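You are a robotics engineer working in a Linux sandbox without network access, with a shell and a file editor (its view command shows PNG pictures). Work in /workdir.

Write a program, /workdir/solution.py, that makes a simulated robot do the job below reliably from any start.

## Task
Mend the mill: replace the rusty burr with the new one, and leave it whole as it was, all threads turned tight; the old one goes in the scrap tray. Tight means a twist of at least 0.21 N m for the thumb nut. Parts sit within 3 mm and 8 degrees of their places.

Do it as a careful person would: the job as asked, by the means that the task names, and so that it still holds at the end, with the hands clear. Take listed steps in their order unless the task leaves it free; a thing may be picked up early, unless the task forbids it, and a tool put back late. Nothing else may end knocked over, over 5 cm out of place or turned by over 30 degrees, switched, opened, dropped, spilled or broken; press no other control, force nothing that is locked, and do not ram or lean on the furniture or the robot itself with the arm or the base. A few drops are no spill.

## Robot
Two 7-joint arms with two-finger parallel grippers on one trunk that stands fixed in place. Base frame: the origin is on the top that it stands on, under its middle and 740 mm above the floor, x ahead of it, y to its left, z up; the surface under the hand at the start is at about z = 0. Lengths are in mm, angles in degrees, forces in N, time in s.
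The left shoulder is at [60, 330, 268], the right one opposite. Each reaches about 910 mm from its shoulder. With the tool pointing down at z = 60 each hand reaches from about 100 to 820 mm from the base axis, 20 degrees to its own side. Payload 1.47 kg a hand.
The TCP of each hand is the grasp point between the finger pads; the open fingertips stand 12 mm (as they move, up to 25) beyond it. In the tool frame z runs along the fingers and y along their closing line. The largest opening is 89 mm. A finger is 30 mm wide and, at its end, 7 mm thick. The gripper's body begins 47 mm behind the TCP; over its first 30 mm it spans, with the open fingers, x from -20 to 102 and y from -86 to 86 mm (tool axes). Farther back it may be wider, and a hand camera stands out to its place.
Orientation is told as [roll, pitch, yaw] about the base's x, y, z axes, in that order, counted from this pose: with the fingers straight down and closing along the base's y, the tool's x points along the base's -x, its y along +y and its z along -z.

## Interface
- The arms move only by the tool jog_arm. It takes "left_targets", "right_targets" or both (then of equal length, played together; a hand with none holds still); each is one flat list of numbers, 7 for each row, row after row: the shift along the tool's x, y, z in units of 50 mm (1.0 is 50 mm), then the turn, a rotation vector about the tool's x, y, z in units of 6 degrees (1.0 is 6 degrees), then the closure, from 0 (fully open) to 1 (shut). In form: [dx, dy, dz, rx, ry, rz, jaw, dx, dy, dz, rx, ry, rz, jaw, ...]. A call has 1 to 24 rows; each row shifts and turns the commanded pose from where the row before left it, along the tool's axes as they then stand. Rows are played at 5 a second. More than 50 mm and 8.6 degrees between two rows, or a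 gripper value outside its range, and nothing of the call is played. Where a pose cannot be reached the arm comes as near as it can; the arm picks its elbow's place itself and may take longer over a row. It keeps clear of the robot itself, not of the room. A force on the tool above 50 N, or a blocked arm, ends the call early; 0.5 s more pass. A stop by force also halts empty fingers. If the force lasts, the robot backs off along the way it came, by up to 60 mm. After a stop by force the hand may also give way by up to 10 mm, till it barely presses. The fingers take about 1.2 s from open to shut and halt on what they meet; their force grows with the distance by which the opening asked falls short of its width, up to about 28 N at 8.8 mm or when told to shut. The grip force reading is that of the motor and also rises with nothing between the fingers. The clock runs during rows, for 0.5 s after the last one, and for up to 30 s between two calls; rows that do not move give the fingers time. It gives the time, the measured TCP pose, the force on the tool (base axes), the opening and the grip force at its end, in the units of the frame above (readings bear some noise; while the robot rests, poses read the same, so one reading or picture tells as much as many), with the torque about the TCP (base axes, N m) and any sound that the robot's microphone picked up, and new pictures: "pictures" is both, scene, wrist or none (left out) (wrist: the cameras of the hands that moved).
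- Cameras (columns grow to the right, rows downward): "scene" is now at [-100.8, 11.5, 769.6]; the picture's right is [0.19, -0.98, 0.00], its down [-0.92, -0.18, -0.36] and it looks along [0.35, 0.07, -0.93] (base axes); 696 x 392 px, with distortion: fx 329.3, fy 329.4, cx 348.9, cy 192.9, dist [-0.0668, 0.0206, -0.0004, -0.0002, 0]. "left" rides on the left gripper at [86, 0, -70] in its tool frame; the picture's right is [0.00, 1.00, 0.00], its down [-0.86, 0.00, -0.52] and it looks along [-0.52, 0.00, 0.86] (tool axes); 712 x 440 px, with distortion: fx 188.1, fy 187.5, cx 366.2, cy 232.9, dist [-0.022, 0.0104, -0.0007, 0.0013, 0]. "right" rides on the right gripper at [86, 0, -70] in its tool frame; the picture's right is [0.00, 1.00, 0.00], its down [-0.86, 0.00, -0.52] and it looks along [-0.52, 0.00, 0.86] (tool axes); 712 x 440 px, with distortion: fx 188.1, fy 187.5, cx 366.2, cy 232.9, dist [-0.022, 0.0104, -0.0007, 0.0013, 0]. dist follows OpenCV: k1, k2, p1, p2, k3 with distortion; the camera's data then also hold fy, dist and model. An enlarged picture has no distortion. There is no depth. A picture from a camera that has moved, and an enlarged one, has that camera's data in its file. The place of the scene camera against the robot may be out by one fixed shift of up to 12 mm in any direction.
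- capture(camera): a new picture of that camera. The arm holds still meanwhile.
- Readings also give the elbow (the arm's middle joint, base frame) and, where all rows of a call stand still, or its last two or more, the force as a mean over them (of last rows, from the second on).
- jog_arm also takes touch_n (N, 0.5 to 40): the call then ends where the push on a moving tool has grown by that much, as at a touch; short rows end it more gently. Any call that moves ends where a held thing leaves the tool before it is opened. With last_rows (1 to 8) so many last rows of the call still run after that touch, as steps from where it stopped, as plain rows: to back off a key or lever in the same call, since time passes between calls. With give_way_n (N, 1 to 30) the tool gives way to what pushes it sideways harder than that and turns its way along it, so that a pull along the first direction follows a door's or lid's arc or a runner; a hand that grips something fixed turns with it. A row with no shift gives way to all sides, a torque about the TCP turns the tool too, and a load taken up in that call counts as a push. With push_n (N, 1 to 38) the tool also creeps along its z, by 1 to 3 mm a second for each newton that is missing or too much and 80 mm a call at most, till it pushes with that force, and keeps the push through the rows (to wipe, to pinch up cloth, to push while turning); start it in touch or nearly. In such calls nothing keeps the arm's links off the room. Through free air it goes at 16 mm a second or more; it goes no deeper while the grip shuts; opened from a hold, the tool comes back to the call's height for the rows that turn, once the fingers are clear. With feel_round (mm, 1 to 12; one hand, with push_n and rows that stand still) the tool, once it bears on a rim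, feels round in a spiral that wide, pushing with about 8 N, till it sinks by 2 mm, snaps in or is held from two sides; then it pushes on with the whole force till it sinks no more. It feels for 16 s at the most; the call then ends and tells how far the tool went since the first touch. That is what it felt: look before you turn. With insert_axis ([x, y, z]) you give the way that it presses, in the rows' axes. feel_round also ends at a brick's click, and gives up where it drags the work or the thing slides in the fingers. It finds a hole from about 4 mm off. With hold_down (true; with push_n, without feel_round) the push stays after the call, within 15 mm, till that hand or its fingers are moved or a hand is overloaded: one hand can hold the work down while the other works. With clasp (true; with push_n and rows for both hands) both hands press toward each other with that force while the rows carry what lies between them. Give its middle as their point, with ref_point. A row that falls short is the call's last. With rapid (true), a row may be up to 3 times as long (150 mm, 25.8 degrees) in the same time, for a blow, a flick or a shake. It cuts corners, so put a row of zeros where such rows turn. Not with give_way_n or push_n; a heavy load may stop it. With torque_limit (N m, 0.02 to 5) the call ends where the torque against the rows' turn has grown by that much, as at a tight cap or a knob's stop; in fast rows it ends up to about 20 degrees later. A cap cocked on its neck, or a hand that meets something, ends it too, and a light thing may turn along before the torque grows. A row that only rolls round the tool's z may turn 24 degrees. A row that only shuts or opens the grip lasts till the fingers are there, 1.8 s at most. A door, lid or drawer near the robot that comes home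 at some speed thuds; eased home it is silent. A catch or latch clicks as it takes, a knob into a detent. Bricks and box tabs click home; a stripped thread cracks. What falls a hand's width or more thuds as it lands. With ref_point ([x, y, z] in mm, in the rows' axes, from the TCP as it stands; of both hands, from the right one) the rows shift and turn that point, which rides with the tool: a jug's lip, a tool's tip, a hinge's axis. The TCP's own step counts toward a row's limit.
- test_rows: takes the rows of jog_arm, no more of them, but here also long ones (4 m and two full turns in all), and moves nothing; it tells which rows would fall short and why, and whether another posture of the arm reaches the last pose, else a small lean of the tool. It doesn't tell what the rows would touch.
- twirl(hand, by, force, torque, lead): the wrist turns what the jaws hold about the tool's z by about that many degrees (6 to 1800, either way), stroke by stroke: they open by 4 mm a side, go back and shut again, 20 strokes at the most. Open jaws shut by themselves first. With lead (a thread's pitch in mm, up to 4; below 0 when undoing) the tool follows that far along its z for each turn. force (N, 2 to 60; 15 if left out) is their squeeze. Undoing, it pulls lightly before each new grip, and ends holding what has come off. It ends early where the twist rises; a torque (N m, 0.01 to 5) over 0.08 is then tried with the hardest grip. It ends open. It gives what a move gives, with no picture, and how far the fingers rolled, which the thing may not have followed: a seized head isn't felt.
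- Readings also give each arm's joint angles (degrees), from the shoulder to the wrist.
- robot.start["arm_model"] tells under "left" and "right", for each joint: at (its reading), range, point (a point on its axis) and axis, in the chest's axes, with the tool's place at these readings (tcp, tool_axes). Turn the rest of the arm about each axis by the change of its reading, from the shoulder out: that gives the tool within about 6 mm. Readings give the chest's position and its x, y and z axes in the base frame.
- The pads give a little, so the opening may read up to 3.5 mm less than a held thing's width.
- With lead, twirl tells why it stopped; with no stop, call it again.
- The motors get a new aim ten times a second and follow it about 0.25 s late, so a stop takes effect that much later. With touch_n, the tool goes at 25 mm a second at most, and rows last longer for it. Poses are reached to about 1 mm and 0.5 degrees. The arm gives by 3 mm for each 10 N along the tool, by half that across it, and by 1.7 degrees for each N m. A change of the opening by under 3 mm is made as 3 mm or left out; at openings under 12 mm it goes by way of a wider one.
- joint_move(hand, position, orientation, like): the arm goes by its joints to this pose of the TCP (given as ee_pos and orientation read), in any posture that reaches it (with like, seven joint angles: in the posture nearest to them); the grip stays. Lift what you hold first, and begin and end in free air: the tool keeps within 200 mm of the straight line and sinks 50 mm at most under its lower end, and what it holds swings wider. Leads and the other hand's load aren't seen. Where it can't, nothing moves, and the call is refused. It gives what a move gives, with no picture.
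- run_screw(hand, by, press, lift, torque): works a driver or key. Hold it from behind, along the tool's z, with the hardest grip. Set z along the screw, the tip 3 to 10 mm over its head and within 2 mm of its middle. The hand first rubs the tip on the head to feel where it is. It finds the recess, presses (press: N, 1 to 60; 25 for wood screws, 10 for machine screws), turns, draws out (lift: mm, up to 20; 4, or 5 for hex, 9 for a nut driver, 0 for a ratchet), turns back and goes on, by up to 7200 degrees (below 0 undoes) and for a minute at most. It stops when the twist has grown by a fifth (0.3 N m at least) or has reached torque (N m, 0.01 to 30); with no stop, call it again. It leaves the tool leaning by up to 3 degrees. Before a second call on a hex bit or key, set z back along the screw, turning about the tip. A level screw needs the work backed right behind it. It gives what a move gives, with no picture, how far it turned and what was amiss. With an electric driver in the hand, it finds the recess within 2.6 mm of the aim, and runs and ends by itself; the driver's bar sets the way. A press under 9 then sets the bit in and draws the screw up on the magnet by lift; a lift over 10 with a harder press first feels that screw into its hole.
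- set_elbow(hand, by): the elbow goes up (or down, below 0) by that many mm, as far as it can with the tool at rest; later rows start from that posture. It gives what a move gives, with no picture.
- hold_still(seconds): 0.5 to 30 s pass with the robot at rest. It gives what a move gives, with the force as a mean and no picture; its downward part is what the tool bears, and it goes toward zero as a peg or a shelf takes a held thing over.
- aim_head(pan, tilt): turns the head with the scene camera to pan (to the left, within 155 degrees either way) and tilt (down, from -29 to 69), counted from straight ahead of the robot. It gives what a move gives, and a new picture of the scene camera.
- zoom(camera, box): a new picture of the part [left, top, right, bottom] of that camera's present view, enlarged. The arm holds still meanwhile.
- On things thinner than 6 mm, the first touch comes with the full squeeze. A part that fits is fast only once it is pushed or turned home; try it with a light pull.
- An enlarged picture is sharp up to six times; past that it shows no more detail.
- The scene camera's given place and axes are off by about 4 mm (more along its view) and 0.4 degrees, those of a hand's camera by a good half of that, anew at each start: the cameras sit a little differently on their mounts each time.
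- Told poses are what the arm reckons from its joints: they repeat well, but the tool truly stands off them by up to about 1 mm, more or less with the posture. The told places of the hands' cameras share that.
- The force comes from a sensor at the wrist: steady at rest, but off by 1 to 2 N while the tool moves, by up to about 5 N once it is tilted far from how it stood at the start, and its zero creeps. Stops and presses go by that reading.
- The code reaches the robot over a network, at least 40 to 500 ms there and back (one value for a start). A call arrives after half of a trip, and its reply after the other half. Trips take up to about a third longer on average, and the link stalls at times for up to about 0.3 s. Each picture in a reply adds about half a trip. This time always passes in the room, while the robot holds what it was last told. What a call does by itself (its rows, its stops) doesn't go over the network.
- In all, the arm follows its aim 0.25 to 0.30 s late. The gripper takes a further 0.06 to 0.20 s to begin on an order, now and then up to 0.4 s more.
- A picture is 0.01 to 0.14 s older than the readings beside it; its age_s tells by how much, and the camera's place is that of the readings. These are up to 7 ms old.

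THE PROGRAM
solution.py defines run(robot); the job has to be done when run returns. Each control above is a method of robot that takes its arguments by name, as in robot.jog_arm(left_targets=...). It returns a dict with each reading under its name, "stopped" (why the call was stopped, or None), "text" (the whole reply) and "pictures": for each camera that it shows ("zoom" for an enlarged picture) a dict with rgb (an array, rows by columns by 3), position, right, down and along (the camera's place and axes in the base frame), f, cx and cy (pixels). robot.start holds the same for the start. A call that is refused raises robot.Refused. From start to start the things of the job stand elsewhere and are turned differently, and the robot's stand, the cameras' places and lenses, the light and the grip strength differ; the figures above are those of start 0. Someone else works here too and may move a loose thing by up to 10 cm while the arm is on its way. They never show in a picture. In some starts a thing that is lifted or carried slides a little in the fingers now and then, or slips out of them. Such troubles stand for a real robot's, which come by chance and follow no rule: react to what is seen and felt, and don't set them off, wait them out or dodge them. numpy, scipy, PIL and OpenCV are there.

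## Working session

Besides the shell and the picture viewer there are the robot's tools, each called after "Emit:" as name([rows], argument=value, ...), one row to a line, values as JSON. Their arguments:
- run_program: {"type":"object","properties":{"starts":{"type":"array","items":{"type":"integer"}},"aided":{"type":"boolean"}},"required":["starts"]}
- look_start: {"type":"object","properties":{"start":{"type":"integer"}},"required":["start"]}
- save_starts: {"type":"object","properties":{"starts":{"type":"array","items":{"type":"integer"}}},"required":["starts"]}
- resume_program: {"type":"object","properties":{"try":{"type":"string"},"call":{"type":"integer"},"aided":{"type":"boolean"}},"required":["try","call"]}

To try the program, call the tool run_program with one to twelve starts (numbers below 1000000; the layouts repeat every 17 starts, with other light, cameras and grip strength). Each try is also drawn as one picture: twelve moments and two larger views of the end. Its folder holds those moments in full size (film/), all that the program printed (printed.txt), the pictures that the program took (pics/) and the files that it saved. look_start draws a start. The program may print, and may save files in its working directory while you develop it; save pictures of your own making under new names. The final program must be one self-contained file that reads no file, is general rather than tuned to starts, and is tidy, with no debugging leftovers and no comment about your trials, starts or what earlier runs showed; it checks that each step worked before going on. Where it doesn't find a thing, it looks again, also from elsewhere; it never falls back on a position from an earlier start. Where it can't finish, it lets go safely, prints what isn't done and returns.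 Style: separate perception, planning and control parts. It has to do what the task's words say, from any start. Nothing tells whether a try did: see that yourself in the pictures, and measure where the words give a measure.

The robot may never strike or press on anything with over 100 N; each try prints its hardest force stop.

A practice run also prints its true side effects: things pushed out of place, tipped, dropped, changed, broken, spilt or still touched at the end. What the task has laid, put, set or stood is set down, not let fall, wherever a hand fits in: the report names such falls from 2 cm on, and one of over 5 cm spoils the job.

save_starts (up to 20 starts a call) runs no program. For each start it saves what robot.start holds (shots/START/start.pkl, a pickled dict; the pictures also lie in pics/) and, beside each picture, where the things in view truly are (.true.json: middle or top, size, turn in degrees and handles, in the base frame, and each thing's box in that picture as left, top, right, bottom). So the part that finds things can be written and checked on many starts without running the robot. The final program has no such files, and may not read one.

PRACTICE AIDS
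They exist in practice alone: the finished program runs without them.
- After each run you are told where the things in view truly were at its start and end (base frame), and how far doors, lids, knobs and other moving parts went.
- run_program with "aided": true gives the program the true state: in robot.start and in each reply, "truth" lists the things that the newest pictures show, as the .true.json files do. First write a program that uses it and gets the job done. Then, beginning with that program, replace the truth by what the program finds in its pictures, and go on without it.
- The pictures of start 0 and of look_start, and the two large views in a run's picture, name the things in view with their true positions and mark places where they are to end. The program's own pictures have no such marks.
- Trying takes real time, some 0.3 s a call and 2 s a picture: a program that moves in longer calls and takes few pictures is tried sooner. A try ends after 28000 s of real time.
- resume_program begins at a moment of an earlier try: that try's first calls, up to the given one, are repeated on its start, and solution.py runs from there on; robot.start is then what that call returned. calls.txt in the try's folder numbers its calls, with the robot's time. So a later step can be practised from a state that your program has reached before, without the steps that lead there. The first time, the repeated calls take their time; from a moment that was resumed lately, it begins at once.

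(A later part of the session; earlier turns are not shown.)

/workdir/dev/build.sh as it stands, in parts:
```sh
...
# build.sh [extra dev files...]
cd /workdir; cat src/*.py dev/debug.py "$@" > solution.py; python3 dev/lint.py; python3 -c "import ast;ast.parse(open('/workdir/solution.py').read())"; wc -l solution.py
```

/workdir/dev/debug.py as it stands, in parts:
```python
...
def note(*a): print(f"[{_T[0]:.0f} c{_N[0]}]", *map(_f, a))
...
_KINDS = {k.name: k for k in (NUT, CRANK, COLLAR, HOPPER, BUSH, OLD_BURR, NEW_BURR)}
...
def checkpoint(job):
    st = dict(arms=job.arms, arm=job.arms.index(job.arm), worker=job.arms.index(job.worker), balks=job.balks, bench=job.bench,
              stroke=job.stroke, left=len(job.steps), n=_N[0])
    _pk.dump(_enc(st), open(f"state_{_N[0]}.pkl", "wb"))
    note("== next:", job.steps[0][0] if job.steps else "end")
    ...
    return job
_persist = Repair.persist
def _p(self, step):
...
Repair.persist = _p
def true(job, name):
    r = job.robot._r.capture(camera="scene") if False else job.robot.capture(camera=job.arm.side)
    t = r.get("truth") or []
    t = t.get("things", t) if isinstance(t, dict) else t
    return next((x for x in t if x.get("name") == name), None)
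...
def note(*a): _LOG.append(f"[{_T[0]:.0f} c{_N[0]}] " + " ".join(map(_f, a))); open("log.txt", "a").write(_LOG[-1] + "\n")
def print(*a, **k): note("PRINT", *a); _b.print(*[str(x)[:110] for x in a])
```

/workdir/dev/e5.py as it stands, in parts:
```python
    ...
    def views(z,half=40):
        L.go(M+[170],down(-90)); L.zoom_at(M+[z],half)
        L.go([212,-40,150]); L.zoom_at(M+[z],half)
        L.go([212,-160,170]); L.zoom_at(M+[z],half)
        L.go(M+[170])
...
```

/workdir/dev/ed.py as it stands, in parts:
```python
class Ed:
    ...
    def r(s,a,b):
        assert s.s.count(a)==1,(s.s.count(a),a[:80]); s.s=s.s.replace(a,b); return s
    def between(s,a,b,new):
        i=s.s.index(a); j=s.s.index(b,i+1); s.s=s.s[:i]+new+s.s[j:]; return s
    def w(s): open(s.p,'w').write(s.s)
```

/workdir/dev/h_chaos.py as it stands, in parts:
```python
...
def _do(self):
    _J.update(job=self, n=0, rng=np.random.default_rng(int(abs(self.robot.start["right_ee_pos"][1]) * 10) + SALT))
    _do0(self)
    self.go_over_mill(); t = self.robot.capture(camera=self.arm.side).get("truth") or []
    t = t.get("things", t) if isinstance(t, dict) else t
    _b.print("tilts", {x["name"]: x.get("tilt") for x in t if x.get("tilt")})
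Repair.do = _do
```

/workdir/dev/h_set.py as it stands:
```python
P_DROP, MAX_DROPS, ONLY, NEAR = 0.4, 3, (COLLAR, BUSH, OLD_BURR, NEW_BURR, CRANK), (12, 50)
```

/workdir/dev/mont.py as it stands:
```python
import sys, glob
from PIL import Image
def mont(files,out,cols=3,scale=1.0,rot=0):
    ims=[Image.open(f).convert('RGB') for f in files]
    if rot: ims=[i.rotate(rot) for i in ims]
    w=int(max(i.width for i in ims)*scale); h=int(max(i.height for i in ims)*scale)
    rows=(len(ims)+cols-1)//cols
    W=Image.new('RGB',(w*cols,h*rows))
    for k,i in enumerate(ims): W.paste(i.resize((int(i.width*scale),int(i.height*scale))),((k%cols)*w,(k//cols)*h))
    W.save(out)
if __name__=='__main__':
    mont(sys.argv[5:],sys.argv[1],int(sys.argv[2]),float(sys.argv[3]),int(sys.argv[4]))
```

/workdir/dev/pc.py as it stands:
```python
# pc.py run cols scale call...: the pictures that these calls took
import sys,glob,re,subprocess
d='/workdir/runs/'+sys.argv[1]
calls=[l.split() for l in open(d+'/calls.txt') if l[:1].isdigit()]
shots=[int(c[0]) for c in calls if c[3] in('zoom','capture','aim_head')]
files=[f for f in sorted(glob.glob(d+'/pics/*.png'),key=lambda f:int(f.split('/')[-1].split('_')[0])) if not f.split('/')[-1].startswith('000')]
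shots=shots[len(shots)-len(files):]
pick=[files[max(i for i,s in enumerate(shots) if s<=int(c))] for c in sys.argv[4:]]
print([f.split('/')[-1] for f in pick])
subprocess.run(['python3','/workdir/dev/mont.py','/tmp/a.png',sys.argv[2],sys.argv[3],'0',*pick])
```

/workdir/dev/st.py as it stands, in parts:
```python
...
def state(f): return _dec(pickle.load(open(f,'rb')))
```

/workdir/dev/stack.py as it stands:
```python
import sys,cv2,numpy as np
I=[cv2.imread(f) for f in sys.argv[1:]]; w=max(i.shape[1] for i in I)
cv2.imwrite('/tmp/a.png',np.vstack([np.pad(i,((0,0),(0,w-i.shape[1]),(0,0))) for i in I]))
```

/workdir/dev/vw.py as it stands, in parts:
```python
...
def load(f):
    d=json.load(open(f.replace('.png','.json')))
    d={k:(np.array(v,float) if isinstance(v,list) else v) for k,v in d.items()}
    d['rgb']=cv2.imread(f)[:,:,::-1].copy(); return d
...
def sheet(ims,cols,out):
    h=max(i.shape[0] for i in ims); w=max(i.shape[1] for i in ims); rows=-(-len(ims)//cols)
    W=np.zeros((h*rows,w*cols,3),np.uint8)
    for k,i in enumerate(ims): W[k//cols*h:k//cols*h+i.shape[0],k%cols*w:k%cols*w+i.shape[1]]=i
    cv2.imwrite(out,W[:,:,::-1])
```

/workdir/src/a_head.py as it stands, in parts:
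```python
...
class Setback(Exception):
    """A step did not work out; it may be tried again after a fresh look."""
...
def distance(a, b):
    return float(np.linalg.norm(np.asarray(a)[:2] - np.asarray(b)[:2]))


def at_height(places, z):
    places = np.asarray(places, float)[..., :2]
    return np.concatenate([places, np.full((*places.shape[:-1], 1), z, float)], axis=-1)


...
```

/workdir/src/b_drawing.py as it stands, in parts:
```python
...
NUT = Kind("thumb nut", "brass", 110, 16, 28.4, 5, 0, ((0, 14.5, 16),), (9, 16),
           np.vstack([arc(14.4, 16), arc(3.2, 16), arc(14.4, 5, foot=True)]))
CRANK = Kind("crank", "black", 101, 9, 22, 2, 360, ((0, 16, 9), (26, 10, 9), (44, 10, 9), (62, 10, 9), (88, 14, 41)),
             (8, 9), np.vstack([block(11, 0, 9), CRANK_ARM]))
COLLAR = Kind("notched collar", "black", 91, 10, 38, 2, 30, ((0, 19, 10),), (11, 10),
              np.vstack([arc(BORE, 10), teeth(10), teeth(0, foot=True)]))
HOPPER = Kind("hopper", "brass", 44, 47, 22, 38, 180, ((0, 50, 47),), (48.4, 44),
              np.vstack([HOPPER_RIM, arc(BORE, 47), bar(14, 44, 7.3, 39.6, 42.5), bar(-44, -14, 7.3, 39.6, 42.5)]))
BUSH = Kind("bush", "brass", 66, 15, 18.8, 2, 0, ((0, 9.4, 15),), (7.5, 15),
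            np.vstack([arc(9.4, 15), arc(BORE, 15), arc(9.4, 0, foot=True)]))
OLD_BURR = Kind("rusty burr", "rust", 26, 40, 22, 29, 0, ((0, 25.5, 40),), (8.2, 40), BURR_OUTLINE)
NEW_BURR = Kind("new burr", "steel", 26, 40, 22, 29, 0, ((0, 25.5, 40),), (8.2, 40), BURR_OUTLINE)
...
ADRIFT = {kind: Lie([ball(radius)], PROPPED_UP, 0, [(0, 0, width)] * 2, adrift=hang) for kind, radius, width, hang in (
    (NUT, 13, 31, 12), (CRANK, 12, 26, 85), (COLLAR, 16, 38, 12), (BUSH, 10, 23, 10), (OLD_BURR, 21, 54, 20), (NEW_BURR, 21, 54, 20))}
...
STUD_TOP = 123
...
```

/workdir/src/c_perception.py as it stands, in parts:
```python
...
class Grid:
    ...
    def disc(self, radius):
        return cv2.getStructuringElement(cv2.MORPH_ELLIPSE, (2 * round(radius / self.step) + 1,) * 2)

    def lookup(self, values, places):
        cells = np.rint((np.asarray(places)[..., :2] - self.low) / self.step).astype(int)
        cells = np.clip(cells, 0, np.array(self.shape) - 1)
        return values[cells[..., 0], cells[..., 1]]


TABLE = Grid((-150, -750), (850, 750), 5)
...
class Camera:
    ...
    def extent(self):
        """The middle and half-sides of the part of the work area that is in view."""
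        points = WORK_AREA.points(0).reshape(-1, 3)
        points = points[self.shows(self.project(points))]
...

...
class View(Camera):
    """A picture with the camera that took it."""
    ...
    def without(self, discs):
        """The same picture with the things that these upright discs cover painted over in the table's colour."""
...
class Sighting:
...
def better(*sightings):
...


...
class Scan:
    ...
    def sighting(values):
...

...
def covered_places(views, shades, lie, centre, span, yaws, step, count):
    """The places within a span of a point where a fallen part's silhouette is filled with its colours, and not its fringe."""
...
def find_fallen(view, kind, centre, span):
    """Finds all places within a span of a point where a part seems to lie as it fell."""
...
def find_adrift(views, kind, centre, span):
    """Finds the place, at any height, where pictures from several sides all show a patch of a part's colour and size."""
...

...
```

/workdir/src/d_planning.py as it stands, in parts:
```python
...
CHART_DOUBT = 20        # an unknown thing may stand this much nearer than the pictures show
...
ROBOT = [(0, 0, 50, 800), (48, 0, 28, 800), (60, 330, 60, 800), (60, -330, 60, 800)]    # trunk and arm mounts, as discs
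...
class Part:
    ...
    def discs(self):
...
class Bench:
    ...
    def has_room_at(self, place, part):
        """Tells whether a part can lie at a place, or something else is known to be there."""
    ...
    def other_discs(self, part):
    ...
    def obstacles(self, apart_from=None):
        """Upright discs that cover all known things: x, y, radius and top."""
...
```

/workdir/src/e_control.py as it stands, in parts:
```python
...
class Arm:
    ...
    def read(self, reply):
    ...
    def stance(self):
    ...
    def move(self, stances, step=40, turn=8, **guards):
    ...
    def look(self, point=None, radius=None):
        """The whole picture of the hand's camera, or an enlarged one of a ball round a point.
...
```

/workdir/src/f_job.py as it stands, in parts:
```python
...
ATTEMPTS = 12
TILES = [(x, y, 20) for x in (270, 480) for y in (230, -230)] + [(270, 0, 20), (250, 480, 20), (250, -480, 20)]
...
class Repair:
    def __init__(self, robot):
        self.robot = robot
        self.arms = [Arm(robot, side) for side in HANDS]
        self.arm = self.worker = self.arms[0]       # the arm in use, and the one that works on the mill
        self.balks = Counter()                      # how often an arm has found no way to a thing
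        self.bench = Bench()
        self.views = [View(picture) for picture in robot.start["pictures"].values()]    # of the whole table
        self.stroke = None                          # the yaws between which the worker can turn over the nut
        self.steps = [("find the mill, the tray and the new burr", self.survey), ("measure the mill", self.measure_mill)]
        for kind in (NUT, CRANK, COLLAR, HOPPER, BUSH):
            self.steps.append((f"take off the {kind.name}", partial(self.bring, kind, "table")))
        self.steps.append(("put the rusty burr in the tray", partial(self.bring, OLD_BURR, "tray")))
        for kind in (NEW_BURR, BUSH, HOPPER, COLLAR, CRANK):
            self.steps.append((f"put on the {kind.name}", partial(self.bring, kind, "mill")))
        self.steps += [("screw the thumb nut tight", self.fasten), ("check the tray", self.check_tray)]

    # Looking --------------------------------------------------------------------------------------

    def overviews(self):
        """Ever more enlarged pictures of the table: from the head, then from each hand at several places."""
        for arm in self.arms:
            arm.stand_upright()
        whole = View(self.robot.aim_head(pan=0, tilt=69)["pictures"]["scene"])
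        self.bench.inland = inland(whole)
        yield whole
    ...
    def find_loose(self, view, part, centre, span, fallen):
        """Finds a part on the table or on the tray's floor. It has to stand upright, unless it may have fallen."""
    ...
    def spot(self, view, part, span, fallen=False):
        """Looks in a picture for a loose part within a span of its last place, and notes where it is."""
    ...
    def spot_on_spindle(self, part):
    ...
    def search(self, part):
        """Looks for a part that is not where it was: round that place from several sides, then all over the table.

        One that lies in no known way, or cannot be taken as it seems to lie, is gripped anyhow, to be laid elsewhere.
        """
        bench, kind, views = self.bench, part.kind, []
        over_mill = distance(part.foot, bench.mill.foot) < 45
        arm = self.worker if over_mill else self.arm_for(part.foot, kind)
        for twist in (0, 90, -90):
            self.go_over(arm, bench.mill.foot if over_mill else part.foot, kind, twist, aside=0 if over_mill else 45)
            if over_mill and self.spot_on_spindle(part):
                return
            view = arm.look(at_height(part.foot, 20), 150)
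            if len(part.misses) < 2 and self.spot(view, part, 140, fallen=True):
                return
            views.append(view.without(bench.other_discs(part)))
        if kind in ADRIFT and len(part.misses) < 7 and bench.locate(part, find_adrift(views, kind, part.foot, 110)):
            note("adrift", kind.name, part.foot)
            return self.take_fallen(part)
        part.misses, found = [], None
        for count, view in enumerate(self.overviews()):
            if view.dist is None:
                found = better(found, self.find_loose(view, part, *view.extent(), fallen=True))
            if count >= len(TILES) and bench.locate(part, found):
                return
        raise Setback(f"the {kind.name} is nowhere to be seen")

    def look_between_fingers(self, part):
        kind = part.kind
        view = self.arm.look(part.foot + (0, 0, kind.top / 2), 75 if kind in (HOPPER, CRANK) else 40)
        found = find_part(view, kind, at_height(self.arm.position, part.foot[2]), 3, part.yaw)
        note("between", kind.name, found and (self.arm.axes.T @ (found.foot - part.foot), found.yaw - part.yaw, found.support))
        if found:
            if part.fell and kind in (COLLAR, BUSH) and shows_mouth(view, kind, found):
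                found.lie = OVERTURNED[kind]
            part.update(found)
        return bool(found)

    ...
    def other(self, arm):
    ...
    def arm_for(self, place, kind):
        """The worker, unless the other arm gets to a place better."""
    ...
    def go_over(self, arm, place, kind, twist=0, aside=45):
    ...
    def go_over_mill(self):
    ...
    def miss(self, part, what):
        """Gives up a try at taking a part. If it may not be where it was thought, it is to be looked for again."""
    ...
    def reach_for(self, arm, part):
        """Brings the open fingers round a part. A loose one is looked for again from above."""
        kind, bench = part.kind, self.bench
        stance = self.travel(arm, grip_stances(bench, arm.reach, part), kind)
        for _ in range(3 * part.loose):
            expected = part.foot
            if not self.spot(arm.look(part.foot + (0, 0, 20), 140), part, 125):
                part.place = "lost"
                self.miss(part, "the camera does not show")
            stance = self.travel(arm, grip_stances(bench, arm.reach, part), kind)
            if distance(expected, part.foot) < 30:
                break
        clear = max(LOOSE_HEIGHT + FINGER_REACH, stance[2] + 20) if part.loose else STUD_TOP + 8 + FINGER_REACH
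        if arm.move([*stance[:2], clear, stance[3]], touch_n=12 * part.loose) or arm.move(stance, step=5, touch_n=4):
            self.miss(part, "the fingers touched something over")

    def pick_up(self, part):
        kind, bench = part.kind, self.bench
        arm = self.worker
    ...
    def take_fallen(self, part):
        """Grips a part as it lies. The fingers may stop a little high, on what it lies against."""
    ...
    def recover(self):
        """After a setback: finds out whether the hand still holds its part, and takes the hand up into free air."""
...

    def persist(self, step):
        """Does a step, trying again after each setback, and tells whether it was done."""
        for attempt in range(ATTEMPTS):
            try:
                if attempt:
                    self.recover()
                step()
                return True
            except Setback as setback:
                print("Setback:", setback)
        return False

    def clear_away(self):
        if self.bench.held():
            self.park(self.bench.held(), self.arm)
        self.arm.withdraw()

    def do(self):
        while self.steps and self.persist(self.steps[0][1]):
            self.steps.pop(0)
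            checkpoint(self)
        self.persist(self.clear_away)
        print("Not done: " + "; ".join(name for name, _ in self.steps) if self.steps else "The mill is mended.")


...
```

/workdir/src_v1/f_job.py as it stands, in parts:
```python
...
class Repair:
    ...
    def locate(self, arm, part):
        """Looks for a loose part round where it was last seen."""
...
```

```bash
cd /workdir; cat > dev/lg2.sh <<'E'
#!/bin/bash
# lg2.sh run [n]: the log from the first drop on, tersely
sed -n '/CHAOS\|left the tool/,$p' /workdir/runs/$1/log.txt | grep -v "twist\|between\|==\|over \(thumb\|crank\|notched\|hopper\|bush\|new\|rusty\)\|bridge\|Setback: chaos\|None$\|\] way \|test:\|no route" | sed 's/Sighting(foot=array//; s/np.float64//g; s/  */ /g' | cut -c1-${3:-150} | head -${2:-25}
E
chmod +x dev/lg2.sh; for r in 17 18 26; do echo "== $r"; dev/lg2.sh 042_start$r 20; done
```

```text
== 17
[206 c140] CHAOS crank from [ 223. -112. 138.] opening 0.00 true ((135.00 -220.00 13.00) 42.00 80)
[208 c141] lost crank [ 223.1 -112.29 137.9 ]
[231 c158] spot crank ([ 165.7 -188.29 0. ] [ -57.4 -76. -137.9] 314.00 0.85 1)
[245 c164] spot crank ([ 168.5 -190.29 0. ] [ 2.8 -2. 0. ] 312.00 0.75 1)
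[261 c171] PRINT Setback: the fingers touched something over the crank
[274 c181] spot crank ([ 168.9 -190.49 0. ] [ 0.4 -0.2 0. ] 312.00 0.74 1)
[293 c189] PRINT Setback: the fingers touched something over the crank
[330 c213] adrift crank [ 162.4 -184.99 2. ]
[350 c222] STOP stopped in row 3 (right hand): the held thing left the tool; the commanded pose is now the measured one
[350 c222] PRINT Setback: stopped in row 3 (right hand): the held thing left the tool; the commanded pose is now the measured one
[361 c233] spot crank ([ 169.4 -192.99 0. ] [ 7. -8. -2.] 312.00 0.77 1)
[377 c240] PRINT Setback: the fingers touched something over the crank
[411 c262] adrift crank [ 164.4 -187.49 2. ]
[430 c271] STOP stopped in row 4 (right hand): the held thing left the tool; the commanded pose is now the measured one
[430 c271] PRINT Setback: stopped in row 4 (right hand): the held thing left the tool; the commanded pose is now the measured one
[442 c282] spot crank ([ 172. -194.89 0. ] [ 7.6 -7.4 -2. ] 310.00 0.77 1)
[462 c290] PRINT Setback: the fingers touched something over the crank
[502 c315] adrift crank [ 167. -189.39 2. ]
[522 c324] STOP stopped in row 4 (right hand): the held thing left the tool; the commanded pose is now the measured one
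[522 c324] PRINT Setback: stopped in row 4 (right hand): the held thing left the tool; the commanded pose is now the measured one
== 18
[382 c231] CHAOS new burr from [172. 94. 133.] opening 0.00 true ((253.00 151.00 31.00) -40.00 52)
[384 c232] lost new burr [171.77 93.55 133.1 ]
[393 c241] on spindle new burr ([150.18, 62.3 , 50.13]), yaw=(0.0), pitch=(0.0), support=0.4186046511627907, lie=None)
[402 c247] PRINT Setback: the fingers did not meet the new burr
[430 c274] spot new burr ([33.98 29.5 0. ] [-116.2 -32.8 -50.13] 162.00 0.57 0)
[442 c280] PRINT Setback: the camera does not show the new burr
[461 c302] adrift new burr [-52.02 6.5 66. ]
[461 c305] PRINT Setback: the right hand finds no way to its place for the new burr
[471 c312] REFUSED joint_move it found no way there; nothing moved
[473 c314] REFUSED joint_move it found no way there; nothing moved
[475 c315] STOP stopped (left hand): the arm was blocked (arm near the robot's body); the commanded pose is now the measured one
[475 c315] PRINT Setback: stopped (left hand): the arm was blocked (arm near the robot's body); the commanded pose is now the measured one
[476 c317] REFUSED joint_move it found no way there; nothing moved
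[478 c319] REFUSED joint_move it found no way there; nothing moved
[478 c320] REFUSED joint_move it found no way there; nothing moved
[478 c321] REFUSED joint_move it found no way there; nothing moved
[478 c321] PRINT Setback: the left arm cannot swing to its place
[480 c323] REFUSED joint_move it found no way there; nothing moved
[480 c324] REFUSED joint_move it found no way there; nothing moved
[480 c325] REFUSED joint_move it found no way there; nothing moved
== 26
[398 c243] CHAOS new burr from [ 228. -277. 133.] opening 0.00 true ((338.00 -108.00 20.00) 12.00 0)
[400 c244] lost new burr [ 227.67 -277.41 133.3 ]
[424 c267] adrift new burr [ 176.17 -307.91 54. ]
[424 c270] PRINT Setback: the right hand finds no way to its place for the new burr
[445 c282] PRINT Setback: the camera does not show the new burr
[478 c307] adrift new burr [ 102.17 -291.91 -6. ]
[478 c310] PRINT Setback: the right hand finds no way to its place for the new burr
[516 c350] PRINT Setback: the left hand finds no way to its place for the new burr
[542 c385] PRINT Setback: the left hand finds no way to its place for the new burr
[570 c421] PRINT Setback: the left hand finds no way to its place for the new burr
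[597 c456] PRINT Setback: the left hand finds no way to its place for the new burr
[625 c492] PRINT Setback: the left hand finds no way to its place for the new burr
[640 c501] PRINT Setback: the camera does not show the new burr
[652 c516] adrift new burr [ 148.17 -316.41 62. ]
[652 c520] PRINT Setback: the right hand finds no way to its place for the new burr
[661 c528] PRINT Setback: the camera does not show the new burr
[665 c532] PRINT Not done: put on the new burr; put on the bush; put on the hopper; put on the notched collar; put on the crank; screw the thumb nut t
```

```bash
cd /workdir/dev; cat > /tmp/e.py <<'E'
from ed import Ed
e=Ed('c_perception.py')
e.r("(radius + 2, top))","(radius + 2, min(top, 0.75 * self.eye[2])))")
e.between('''def find_adrift(''','''def find_on_spindle''','''def find_adrift(views, kind, centre, span):
    """Finds the places, at any height, where pictures from several sides all show a patch of a part's colour and size."""
    shades = [{CRANK: "wood", NEW_BURR: "fluted"}.get(kind, kind.colour)]
    return [fit for z in range(-6, STUD_TOP, 4) if kind in ADRIFT
            for fit in covered_places(views, shades, ADRIFT[kind], at_height(centre, z), span, [0], 1.5, count=2)
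            if fit.support > ADRIFT_MIN]


''')
e.w()
e=Ed('d_planning.py')
e.between('''    def has_room_at(''','''    def obstacles(''','''    def best_sighting(self, sightings, part):
        """The best of those sightings of a fallen part that are not where something else is known to be."""
        def possible(sighting):
            others = [] if sighting.lie.adrift else self.obstacles(apart_from=part) * (1, 1, 0.8, 1)
            return (TABLE.lookup(self.open_space, sighting.foot) > -CHART_DOUBT - 10
                    and all(distance(disc, sighting.foot) > disc[2] for disc in (*ROBOT, *others)))

        return better(*filter(possible, sightings))

    def look_alikes(self, part):
        """Discs that cover the robot and the other loose parts."""
        return ROBOT + [disc for other in self.parts.values() if other.loose and other is not part for disc in other.discs()]

''')
e.w()
e=Ed('f_job.py')
e.r('''            sightings = find_fallen(view.without(bench.other_discs(part)), part.kind, at_height(centre, 0), span)
            found = better(*(sighting for sighting in sightings if bench.has_room_at(sighting.foot, part)))''',
'''            sightings = find_fallen(view.without(bench.look_alikes(part)), part.kind, at_height(centre, 0), span)
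            found = bench.best_sighting(sightings, part)''')
e.w()
E
PYTHONPATH=. python3 /tmp/e.py; cat > t30.py <<'E'
exec(open('st.py').read())
from vw import load,sheet
import glob,subprocess
ADRIFT_MIN=0.2
def pics(run,calls):
    d='/workdir/runs/'+run
    C=[l.split() for l in open(d+'/calls.txt') if l[:1].isdigit()]
    shots=[int(c[0]) for c in C if c[3] in('zoom','capture','aim_head')]
    files=[f for f in sorted(glob.glob(d+'/pics/*.png'),key=lambda f:int(f.split('/')[-1].split('_')[0])) if not f.split('/')[-1].startswith('000')]
    shots=shots[len(shots)-len(files):]
    return [files[max(i for i,s in enumerate(shots) if s<=int(c))] for c in calls]
def bench_at(run,call):
    f=max((f for f in glob.glob(f'../runs/{run}/state_*.pkl') if int(f.split('_')[-1][:-4])<call),key=lambda f:int(f.split('_')[-1][:-4]))
    return state(f)['bench']
def T(run,calls,kind,c,true,show=False):
    b=bench_at(run,calls[0]); part=b.parts[kind]
    vs=[View(load(f)).without(b.look_alikes(part)) for f in pics(run,calls)]
    f=b.best_sighting(find_adrift(vs,kind,np.array([*c,0.]),110),part)
    print(run,kind.name,f and ((f.foot+(0,0,ADRIFT[kind].radius)).round(1),round(float(f.support),2)),'true',true)
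    return [v.rgb.astype(np.uint8) for v in vs]
if __name__=='__main__':
    import re
    ims=[]
    for run in ('041_start21','041_start26','042_start17','042_start18','042_start21','042_start26'):
        L=open(f'../runs/{run}/log.txt').read().split('\n'); n=0
        for i,l in enumerate(L):
            m=re.search(r'CHAOS (.*) from \[(.*?)\].*true (.*)',l)
            if m:
                kind=_KINDS[m[1]]; c=[float(x) for x in m[2].split()][:2]
                calls=[int(re.search(r' c(\d+)\]',x)[1]) for x in L[i:i+25] if '] spot ' in x][:3]
                if len(calls)==3: ims+=T(run,calls,kind,c,m[3])
    sheet([cv2.resize(i,None,fx=.38,fy=.38) for i in ims],6,'/tmp/a.png')
E
python3 t30.py
```

```text
041_start21 bush (array([ 221.5, -181.5,   51.7]), 0.82) true ((224.00 -183.00 55.00) -92.00 73)
041_start26 new burr (array([ 190.5, -304.5,   78.3]), 0.42) true ((348.00 -132.00 17.00) 176.00 113)
042_start17 crank (array([ 162.5, -184.5,    5.6]), 0.48) true ((135.00 -220.00 13.00) 42.00 80)
042_start18 new burr (array([213.5,  72.5,  18.3]), 0.32) true ((253.00 151.00 31.00) -40.00 52)
042_start21 bush (array([ 227.5, -169. ,   55.7]), 0.76) true ((230.00 -170.00 58.00) -62.00 15)
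042_start21 notched collar (array([ 235. , -200. ,   65.5]), 0.49) true ((233.00 -201.00 67.00) -82.00 110)
042_start26 new burr (array([ 187. , -304.5,   74.3]), 0.41) true ((338.00 -108.00 20.00) 12.00 0)
```

View /tmp/a.png

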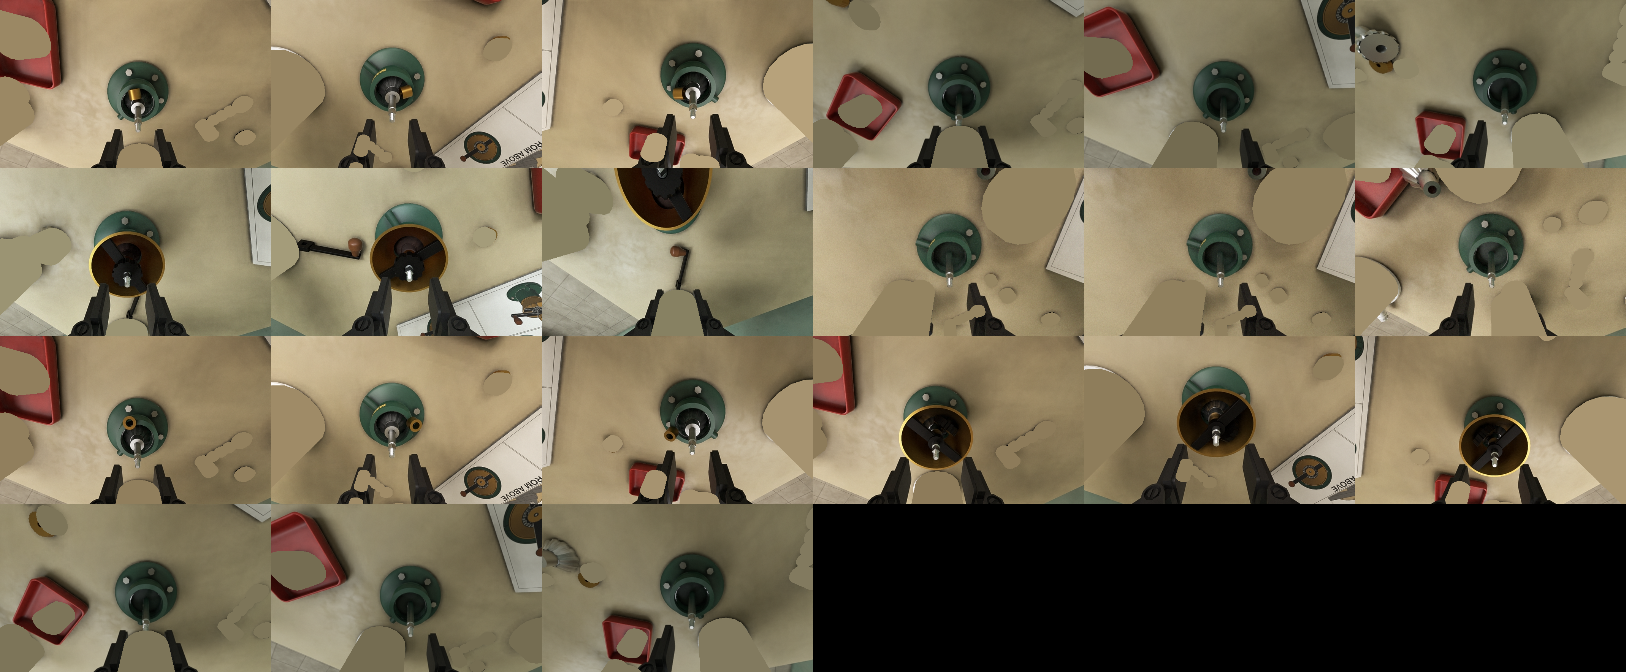

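```bash
cd /workdir/dev; cat > /tmp/e.py <<'E'
from ed import Ed
Ed('c_perception.py').r("ADRIFT_MIN","0.46").w()
e=Ed('f_job.py')
e.between('''        self.steps = [("find the mill''','''    # Looking ---''','''        self.steps = [("find the mill, the tray and the new burr", self.survey), ("measure the mill", self.measure_mill),
                      *self.moves((NUT, CRANK, COLLAR, HOPPER, BUSH), "table"), *self.moves((OLD_BURR,), "tray"),
                      *self.moves((NEW_BURR, BUSH, HOPPER, COLLAR, CRANK), "mill"),
                      ("screw the thumb nut tight", self.fasten), ("check the tray", self.check_tray)]

    def moves(self, kinds, place):
        words = {"table": "lay the {} aside", "tray": "put the {} in the tray", "mill": "put on the {}"}[place]
        return [(words.format(kind.name), partial(self.bring, kind, place)) for kind in kinds]

''')
e.between('''        bench, kind, views = self.bench, part.kind, []''','''    def look_between_fingers''','''        bench, kind, views = self.bench, part.kind, []
        over_mill, span = distance(part.foot, bench.mill.foot) < 52, 140 + 0.5 * part.foot[2] * (not part.misses)
        arm = self.worker if over_mill else self.arm_for(part.foot, kind)
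        for twist in (0, 90, -90):
            self.go_over(arm, bench.mill.foot if over_mill else part.foot, kind, twist, aside=0 if over_mill else 45)
            if over_mill and len(part.misses) < 3 and self.spot_on_spindle(part):
                return
            view = arm.look(at_height(part.foot, 20), span + 10)
            if len(part.misses) < 2 and self.spot(view, part, span, fallen=True):
                return
            views.append(view.without(bench.look_alikes(part)))
        if len(part.misses) < 6 and bench.locate(part, bench.best_sighting(find_adrift(views, kind, part.foot, span - 30), part)):
            note("adrift", kind.name, part.foot)
            return self.take_fallen(part)
        part.misses, found = [], None
        for count, view in enumerate(self.overviews()):
            if view.dist is None:
                found = better(found, self.find_loose(view, part, *view.extent(), fallen=True))
            if count >= len(TILES) and bench.locate(part, found):
                return
        if over_mill and bench.parts[HOPPER].place == "mill":
            self.plan_emptying(part)
        raise Setback(f"the {kind.name} is nowhere to be had")

    def plan_emptying(self, part):
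        """A part may lie deep in the hopper. That has to come off first, and go back on if the new burr is in."""
        in_the_way = [kind for kind in (CRANK, COLLAR, HOPPER) if self.bench.parts[kind].place == "mill"]
        back_on = in_the_way[::-1] if self.bench.parts[NEW_BURR].place == "mill" else []
        self.steps[:0] = self.moves([*in_the_way, part.kind], "table") + self.moves(back_on, "mill")

''')
e.r('''or arm.move(stance, step=5, touch_n=4):
            self.miss(part, "the fingers touched something over")

    def pick_up''','''or arm.move(stance, step=5, touch_n=4):
            if kind is not HOPPER or arm.position[2] > stance[2] + 5:     # something in the bowl may stop them a little high
                self.miss(part, "the fingers touched something over")

    def pick_up''')
e.between('''    def persist(self, step):''','''    def clear_away''','''    def persist(self, steps):
        """Does steps in their order, and tries again after a setback. Those that are done leave the list."""
        setbacks = 0
        while steps and setbacks < ATTEMPTS:
            try:
                if setbacks:
                    self.recover()
                steps[0][1]()
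                steps.pop(0)
                setbacks = 0
                checkpoint(self)
            except Setback as setback:
                print("Setback:", setback)
                setbacks += 1

''')
e.between('''        while self.steps and self.persist''','''        print("Not done''','''        self.persist(self.steps)
        self.persist([("clear away", self.clear_away)])
''')
e.w()
s=open('debug.py').read()
i=s.index('_persist = Repair.persist'); j=s.index('def true(')
open('debug.py','w').write(s[:i]+s[j:])
s=open('h_chaos.py').read()
i=s.index('    self.go_over_mill(); t =')
open('h_chaos.py','w').write(s[:i]+'Repair.do = _do\n')
E
PYTHONPATH=. python3 /tmp/e.py; echo 'P_DROP, MAX_DROPS, ONLY, NEAR = 0.5, 2, (NUT, COLLAR), (15, 40)' > h_set.py; cd ..; dev/build.sh dev/h_chaos.py dev/h_set.py | grep -v "unused local"
```

```text
unused top: ['CRANK_SOLIDS', 'ball', 'restored', 'true']
unused methods: []
1998 solution.py
```

Emit:
run_program(starts=[17,18,21], aided=true)

```text
start 17: the program ran to its end; ended at 834 s after 507 calls; force stops 0; side effects: chakki collar is still touched; picture: runs/043_start17/film.png
truly, at the start (base frame, mm): new burr middle [105.0, -14.0, 20.0], turned -28.0 degrees; brass hopper middle [212.0, -100.0, 68.0], turned -90.0 degrees; notched collar middle [212.0, -100.0, 96.0], turned -90.0 degrees; mill crank middle [212.0, -145.0, 121.0], turned -90.0 degrees; thumb nut middle [212.0, -100.0, 118.0], turned -90.0 degrees; rusty burr middle [212.0, -100.0, 46.0], turned -90.0 degrees; scrap tray top [247.0, 167.0, 4.0], turned 88.0 degrees; leaflet middle [512.0, -68.0, 133.0], turned -92.0 degrees; scrap tray middle [247.0, 167.0, 13.0], turned 88.0 degrees
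truly, at the end (base frame, mm): new burr middle [212.0, -100.0, 46.0], turned 0.0 degrees; brass bush middle [212.0, -99.0, 74.0], turned -95.0 degrees; brass hopper middle [212.0, -100.0, 68.0], turned -91.0 degrees; notched collar middle [140.0, 221.0, 9.0], turned 170.0 degrees; mill crank middle [296.0, -412.0, 21.0], turned -164.0 degrees; thumb nut middle [299.0, -229.0, 8.0], turned -160.0 degrees; rusty burr middle [249.0, 161.0, 24.0], turned -91.0 degrees; scrap tray top [247.0, 167.0, 4.0], turned 88.0 degrees; scrap tray middle [247.0, 167.0, 13.0], turned 88.0 degrees
Setback: chaos: the held thing left the tool
Setback: chaos: the held thing left the tool
Setback: the notched collar did not come to stand
Setback: the notched collar did not come to stand
Setback: the notched collar did not come to stand
Setback: the notched collar did not come to stand
Setback: the notched collar did not come to stand
Setback: the notched collar did not come to stand
Setback: the notched collar did not come to stand
Setback: the notched collar did not come to stand
Setback: the notched collar did not come to stand
Setback: the notched collar did not come to stand
Setback: the right hand finds no way to its place for the notched collar
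Setback: the right hand finds no way to its place for the notched collar
Setback: the right hand finds no way to its place for the notched collar
Setback: the right hand finds no way to its place for the notched collar
Setback: the right hand finds no way to its place for the notched collar
Setback: the right hand finds no way to its place for the notched collar
Setback: the right hand finds no way to its place for the notched collar
Setback: the right hand finds no way to its place for the notched collar
Setback: the right hand finds no way to its place for the notched collar
Setback: the right hand finds no way to its place for the notched collar
Setback: the right hand finds no way to its place for the notched collar
Setback: the right hand finds no way to its place for the notched collar
Setback: the right hand finds no way to its place for the notched collar
Not done: put on the notched collar; put on the crank; screw the thumb nut tight; check the tray

start 18: the program ran to its end; ended at 3187 s after 2086 calls; force stops 0; side effects: none; picture: runs/043_start18/film.png
truly, at the start (base frame, mm): new burr middle [146.0, 200.0, 20.0], turned -38.0 degrees; brass hopper middle [150.0, 62.0, 68.0], turned -135.0 degrees; notched collar middle [150.0, 62.0, 96.0], turned -135.0 degrees; mill crank middle [118.0, 30.0, 121.0], turned -135.0 degrees; thumb nut middle [150.0, 62.0, 118.0], turned -135.0 degrees; rusty burr middle [150.0, 62.0, 46.0], turned -135.0 degrees; scrap tray top [272.0, 233.0, 4.0], turned 127.0 degrees; leaflet middle [487.0, 76.0, 133.0], turned -116.0 degrees
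truly, at the end (base frame, mm): new burr middle [150.0, 63.0, 46.0], turned 37.0 degrees; brass hopper middle [150.0, 63.0, 68.0], turned -134.0 degrees; notched collar middle [150.0, 62.0, 96.0], turned -136.0 degrees; mill crank middle [274.0, -260.0, 21.0], turned -126.0 degrees; thumb nut middle [221.0, -100.0, 8.0], turned 29.0 degrees; rusty burr middle [272.0, 233.0, 24.0], turned -149.0 degrees; scrap tray top [272.0, 234.0, 4.0], turned 127.0 degrees; leaflet middle [487.0, 76.0, 133.0], turned -116.0 degrees
Setback: the fingers are not round the crank
Setback: stopped in row 7 (right hand): the arm was blocked (forearm on something outside); the commanded pose is now t
Setback: the right hand finds no way to its place for the crank
Setback: the crank does not get to its place
Setback: the crank does not get to its place
Setback: the crank does not get to its place
Setback: the crank does not get to its place
Setback: the crank does not get to its place
Setback: the crank does not get to its place
Setback: the crank does not get to its place
Setback: the crank does not get to its place
Setback: the crank does not get to its place
Not done: put on the crank; screw the thumb nut tight; check the tray

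start 21: the program ran to its end; ended at 971 s after 533 calls; force stops 0; side effects: none; picture: runs/043_start21/film.png
truly, at the start (base frame, mm): new burr middle [203.0, 129.0, 20.0], turned 59.0 degrees; brass hopper middle [212.0, -200.0, 68.0], turned -90.0 degrees; notched collar middle [212.0, -200.0, 96.0], turned -90.0 degrees; mill crank middle [212.0, -245.0, 121.0], turned -90.0 degrees; thumb nut middle [212.0, -200.0, 118.0], turned -90.0 degrees; rusty burr middle [212.0, -200.0, 46.0], turned -90.0 degrees; scrap tray top [165.0, -3.0, 4.0], turned -155.0 degrees; leaflet middle [513.0, -75.0, 133.0], turned -83.0 degrees; scrap tray middle [165.0, -3.0, 13.0], turned -155.0 degrees
truly, at the end (base frame, mm): new burr middle [212.0, -199.0, 46.0], turned 8.0 degrees; brass hopper middle [212.0, -201.0, 68.0], turned -92.0 degrees; notched collar middle [212.0, -200.0, 96.0], turned -91.0 degrees; mill crank middle [211.0, -245.0, 121.0], turned -91.0 degrees; thumb nut middle [212.0, -200.0, 118.0], turned 101.0 degrees; rusty burr middle [170.0, -3.0, 24.0], turned -89.0 degrees; scrap tray top [165.0, -3.0, 4.0], turned -155.0 degrees; scrap tray middle [165.0, -3.0, 13.0], turned -155.0 degrees; leaflet middle [513.0, -75.0, 133.0], turned -83.0 degrees
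Setback: stopped in row 21 (right hand): the held thing left the tool; the commanded pose is now the measured one
Setback: stopped in row 5 (right hand): the held thing left the tool; the commanded pose is now the measured one
Setback: the new burr did not go down on its seat
Setback: the new burr did not go down on its seat
The mill is mended.
```

```bash
cd /workdir; dev/lg2.sh 043_start17 200 | grep -A6 CHAOS | head -20; echo == 18; grep -B8 -A22 "fingers are not round" runs/043_start18/log.txt | grep -v "no route\|test:" | sed 's/  */ /g' | cut -c1-170; echo == 21; dev/lg2.sh 043_start21 40
```

```text
[176 c125] CHAOS thumb nut from [217. -94. 137.] opening 0.00 true ((239.00 -62.00 96.00) 140.00 180)
[178 c126] lost thumb nut [216.79 -94.13 137. ]
[221 c156] adrift thumb nut [237.79 -62.63 86. ]
[239 c164] lift thumb nut [ 0.23 0.05 38.9 ] 0.00
[247 c168] set down thumb nut [279.83 19.83 38.9 237.82] True -13.60
[254 c175] spot thumb nut ([280.5 21.05 0. ] [0.2 0.8 0. ] 0.00 0.91 1)
[257 c179] spot thumb nut ([280.3 20.85 0. ] [-0.2 -0.2 0. ] 0.00 0.91 1)
--
[629 c405] CHAOS notched collar from [220. -59. 134.] opening 0.00 true ((220.00 -58.00 93.00) -82.00 0)
[631 c406] lost notched collar [220.03 -58.53 133.6 ]
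[668 c432] adrift notched collar [220.23 -56.83 78. ]
[685 c440] lift notched collar [ 0.92 0.21 46.6 ] 0.00
[693 c444] set down notched collar [279.33 19.33 46.6 237.82] False -18.30
[693 c444] PRINT Setback: the notched collar did not come to stand
[705 c450] set down notched collar [119.27 99.41 46.6 232.03] False -18.90
== 18
[495 c300] over notched collar [-0.52 -0.58]
[499 c302] seat notched collar True [0.18 0.32 0.3 ] [-0.5 0.1 0.4]
[501 c305] align notched collar -137.07 -2.34
[501 c305] == next: put on the crank
[509 c310] way crank False 10 30.25 [ 66. -50. 3. 168. 3. 62. 58.]
[510 c312] spot crank ([ 139.56 -119.26 0. ] [-0.64 0.41 0. ] 189.55 0.90 None)
[515 c314] way crank False 2 45.73 [ 66. -50. 3. 168. 3. 62. 58.]
[523 c318] between crank None
[523 c318] PRINT Setback: the fingers are not round the crank
[535 c324] STOP stopped in row 7 (right hand): the arm was blocked (forearm on something outside); the commanded pose is now the measured one
[535 c324] PRINT Setback: stopped in row 7 (right hand): the arm was blocked (forearm on something outside); the commanded pose is now the measured one
[542 c328] way crank False 7 28.33 [ 75. -50. -6. 168. -5. 62. -116.]
[543 c330] spot crank ([ 82.28 -159.45 0. ] [-57.28 -40.19 0. ] 203.83 0.74 None)
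[543 c332] PRINT Setback: the right hand finds no way to its place for the crank
[563 c342] way crank False 10 26.74 [ 81. 8. 7. 118. -1. 53. -68.]
[564 c344] spot crank ([ 83.75 -156.11 0. ] [1.47 3.33 0. ] 203.63 0.85 None)
[569 c346] way crank False 2 40.44 [ 80. 8. 7. 119. -1. 53. -68.]
[577 c350] between crank ([0.3 0.7 0. ] 0.36 0.68)
[580 c353] between crank ([0.16 0.69 0. ] 0.39 0.70)
[580 c353] lift crank [ 1. 1.38 27.5 ] 179.25
[586 c356] way crank True 11 22.41 [ 71. 35. -6. 94. 4. 51. -63.]
[591 c358] set down crank [ 301.7 -220.01 27.5 53.57] True -0.10
[596 c362] way crank False 2 64.73 [ 70. 28. -4. 90. 2. 62. -61.]
[597 c364] spot crank ([ 300.89 -219.4 0. ] [0.39 0.5 0. ] 233.98 0.86 None)
[601 c366] way crank False 2 64.73 [ 69. 28. -4. 90. 2. 62. -61.]
[609 c370] between crank ([ 0.89 -0.45 0. ] -0.19 0.69)
[613 c373] between crank ([0.02 2.03 0. ] 0.30 0.68)
[613 c373] lift crank [ 0.6 1.33 27.4 ] 179.89
[615 c375] way crank True 2 64.73 [ 69. 35. -4. 94. 2. 51. -61.]
== 21
[237 c137] STOP stopped in row 21 (right hand): the held thing left the tool; the commanded pose is now the measured one
[237 c137] PRINT Setback: stopped in row 21 (right hand): the held thing left the tool; the commanded pose is now the measured one
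[238 c138] lost crank [ 339.19 -380.64 48.9 ]
[247 c146] spot crank ([ 341.18 -373.73 0. ] [ 2. 6.9 -48.9] 188.24 0.87 None)
[263 c153] lift notched collar [-0.07 0.31 26.8 ] -60.00
[275 c158] set down notched collar [ 300.23 -479.78 26.8 147.99] True 0.20
[297 c169] lift hopper [-0.52 0.12 62.9 ] 0.00
[311 c174] set down hopper [ 440.48 -439.75 62.9 193.86] True 0.50
[330 c184] lift bush [-0.03 -0.31 27.1 ] -60.00
[341 c189] set down bush [ 280.31 -100.05 27.1 256.27] True 0.00
[356 c197] lift rusty burr [-0.03 -0.22 53.2 ] -60.00
[367 c202] tray ([170.07 -4.4 0. ] 0.77)
[372 c206] tray ([167.85 -2.93 0. ] 0.74)
[376 c208] set down rusty burr [170.2 -4.58 57.2 210. ] True 0.10
[387 c215] spot new burr ([203.28 126.88 0. ] [10.31 -0.56 0. ] 0.00 0.98 None)
[400 c224] lift new burr [-0.58 0.39 54.4 ] -90.00
[403 c226] STOP stopped in row 5 (right hand): the held thing left the tool; the commanded pose is now the measured one
[403 c226] PRINT Setback: stopped in row 5 (right hand): the held thing left the tool; the commanded pose is now the measured one
[405 c227] lost new burr [246.1 91.43 32.6 ]
[415 c236] spot new burr ([195.35 123.69 0. ] [-50.75 32.27 -32.6 ] 0.00 1.00 None)
[420 c240] spot new burr ([195.75 123.38 0. ] [ 0.41 -0.31 0. ] 0.00 0.99 None)
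[433 c249] lift new burr [-0.67 0.5 54.4 ] -90.00
[448 c254] seat new burr True [-0.14 -0.43 5.5 ] [-0.2 -0.5 -1.3]
[453 c255] STOP stopped in row 12 (right hand): it sank and bears again, or is held from two sides; the commanded pose is now the measured one
[453 c255] felt [ 0.06 -1.63 4.7 ] [-0.2 1.5 -1.4]
[457 c256] STOP stopped in row 12 (right hand): it sank and bears again, or is held from two sides; the commanded pose is now the measured one
[457 c256] felt [-0.64 -0.33 4.5 ] [ 0.6 -1.2 -1.4]
[457 c256] PRINT Setback: the new burr did not go down on its seat
[475 c263] set down new burr [119.59 120.73 54.4 262.41] True 4.70
[486 c272] spot new burr ([118.68 119.98 0. ] [-1.22 0.66 0. ] 0.00 1.00 None)
[503 c284] lift new burr [ 0.02 0.55 53.6 ] -90.00
[518 c289] seat new burr True [-0.02 -0.22 3.3 ] [ 0.2 -0.9 -1.3]
[523 c290] STOP stopped in row 12 (right hand): it sank and bears again, or is held from two sides; the commanded pose is now the measured one
[523 c290] felt [ 0.08 -1.72 2.5 ] [ 0. 0.7 -1.5]
[527 c291] STOP stopped in row 12 (right hand): it sank and bears again, or is held from two sides; the commanded pose is now the measured one
[527 c291] felt [-0.42 -0.82 2.2 ] [ 0.9 -0.9 -1.3]
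[527 c291] PRINT Setback: the new burr did not go down on its seat
[546 c298] set down new burr [119.45 120.05 53.6 262.41] True 2.10
[556 c307] spot new burr ([117.94 120.16 0. ] [-1.9 0.12 0. ] 0.00 1.00 None)
[574 c319] lift new burr [ 0.04 0.37 54.7 ] -90.00
```

```bash
cd /workdir; sed -n '/^31[0-9] /p;/^32[0-9] /p' runs/043_start18/calls.txt | cut -c1-120 | tr '\n' ';'; ls runs/043_start18 runs/043_start18/film | tr '\n' ' '; python3 dev/pc.py 043_start18 3 0.6 3 312 318 330; cp /tmp/a.png /tmp/1.png; python3 dev/mont.py /tmp/2.png 3 0.6 0 runs/043_start18/film/0[123]*; python3 dev/stack.py /tmp/1.png /tmp/2.png
```

```text
310 509.1 s jog_arm;311 510.3 s hold_still;312 510.5 s zoom;313 513.8 s test_rows;314 514.9 s jog_arm;315 518.8 s jog_arm;316 521.7 s jog_arm;317 522.9 s hold_still;318 523.0 s zoom;319 524.9 s hold_still;320 525.0 s test_rows;321 526.7 s jog_arm;322 527.1 s test_rows;323 532.6 s jog_arm;324 534.9 s jog_arm;325 536.6 s hold_still;326 538.1 s joint_move;327 538.6 s test_rows;328 541.7 s jog_arm;329 542.9 s hold_still;runs/043_start18: calls.txt film film.png log.txt pics printed.txt solution.py state_126.pkl state_141.pkl state_155.pkl state_171.pkl state_186.pkl state_208.pkl state_2086.pkl state_231.pkl state_255.pkl state_279.pkl state_305.pkl state_57.pkl state_9.pkl  runs/043_start18/film: 00_0s.png 01_76s.png 02_164s.png 03_323s.png 04_626s.png 05_862s.png 06_1064s.png 07_1454s.png 08_1984s.png 09_2441s.png 10_2850s.png 11_3187s.png Traceback (most recent call last):
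  File "/workdir/dev/pc.py", line 8, in <module>
    pick=[files[max(i for i,s in enumerate(shots) if s<=int(c))] for c in sys.argv[4:]]
                ~~~^^^^^^^^^^^^^^^^^^^^^^^^^^^^^^^^^^^^^^^^^^^^
ValueError: max() iterable argument is empty
```

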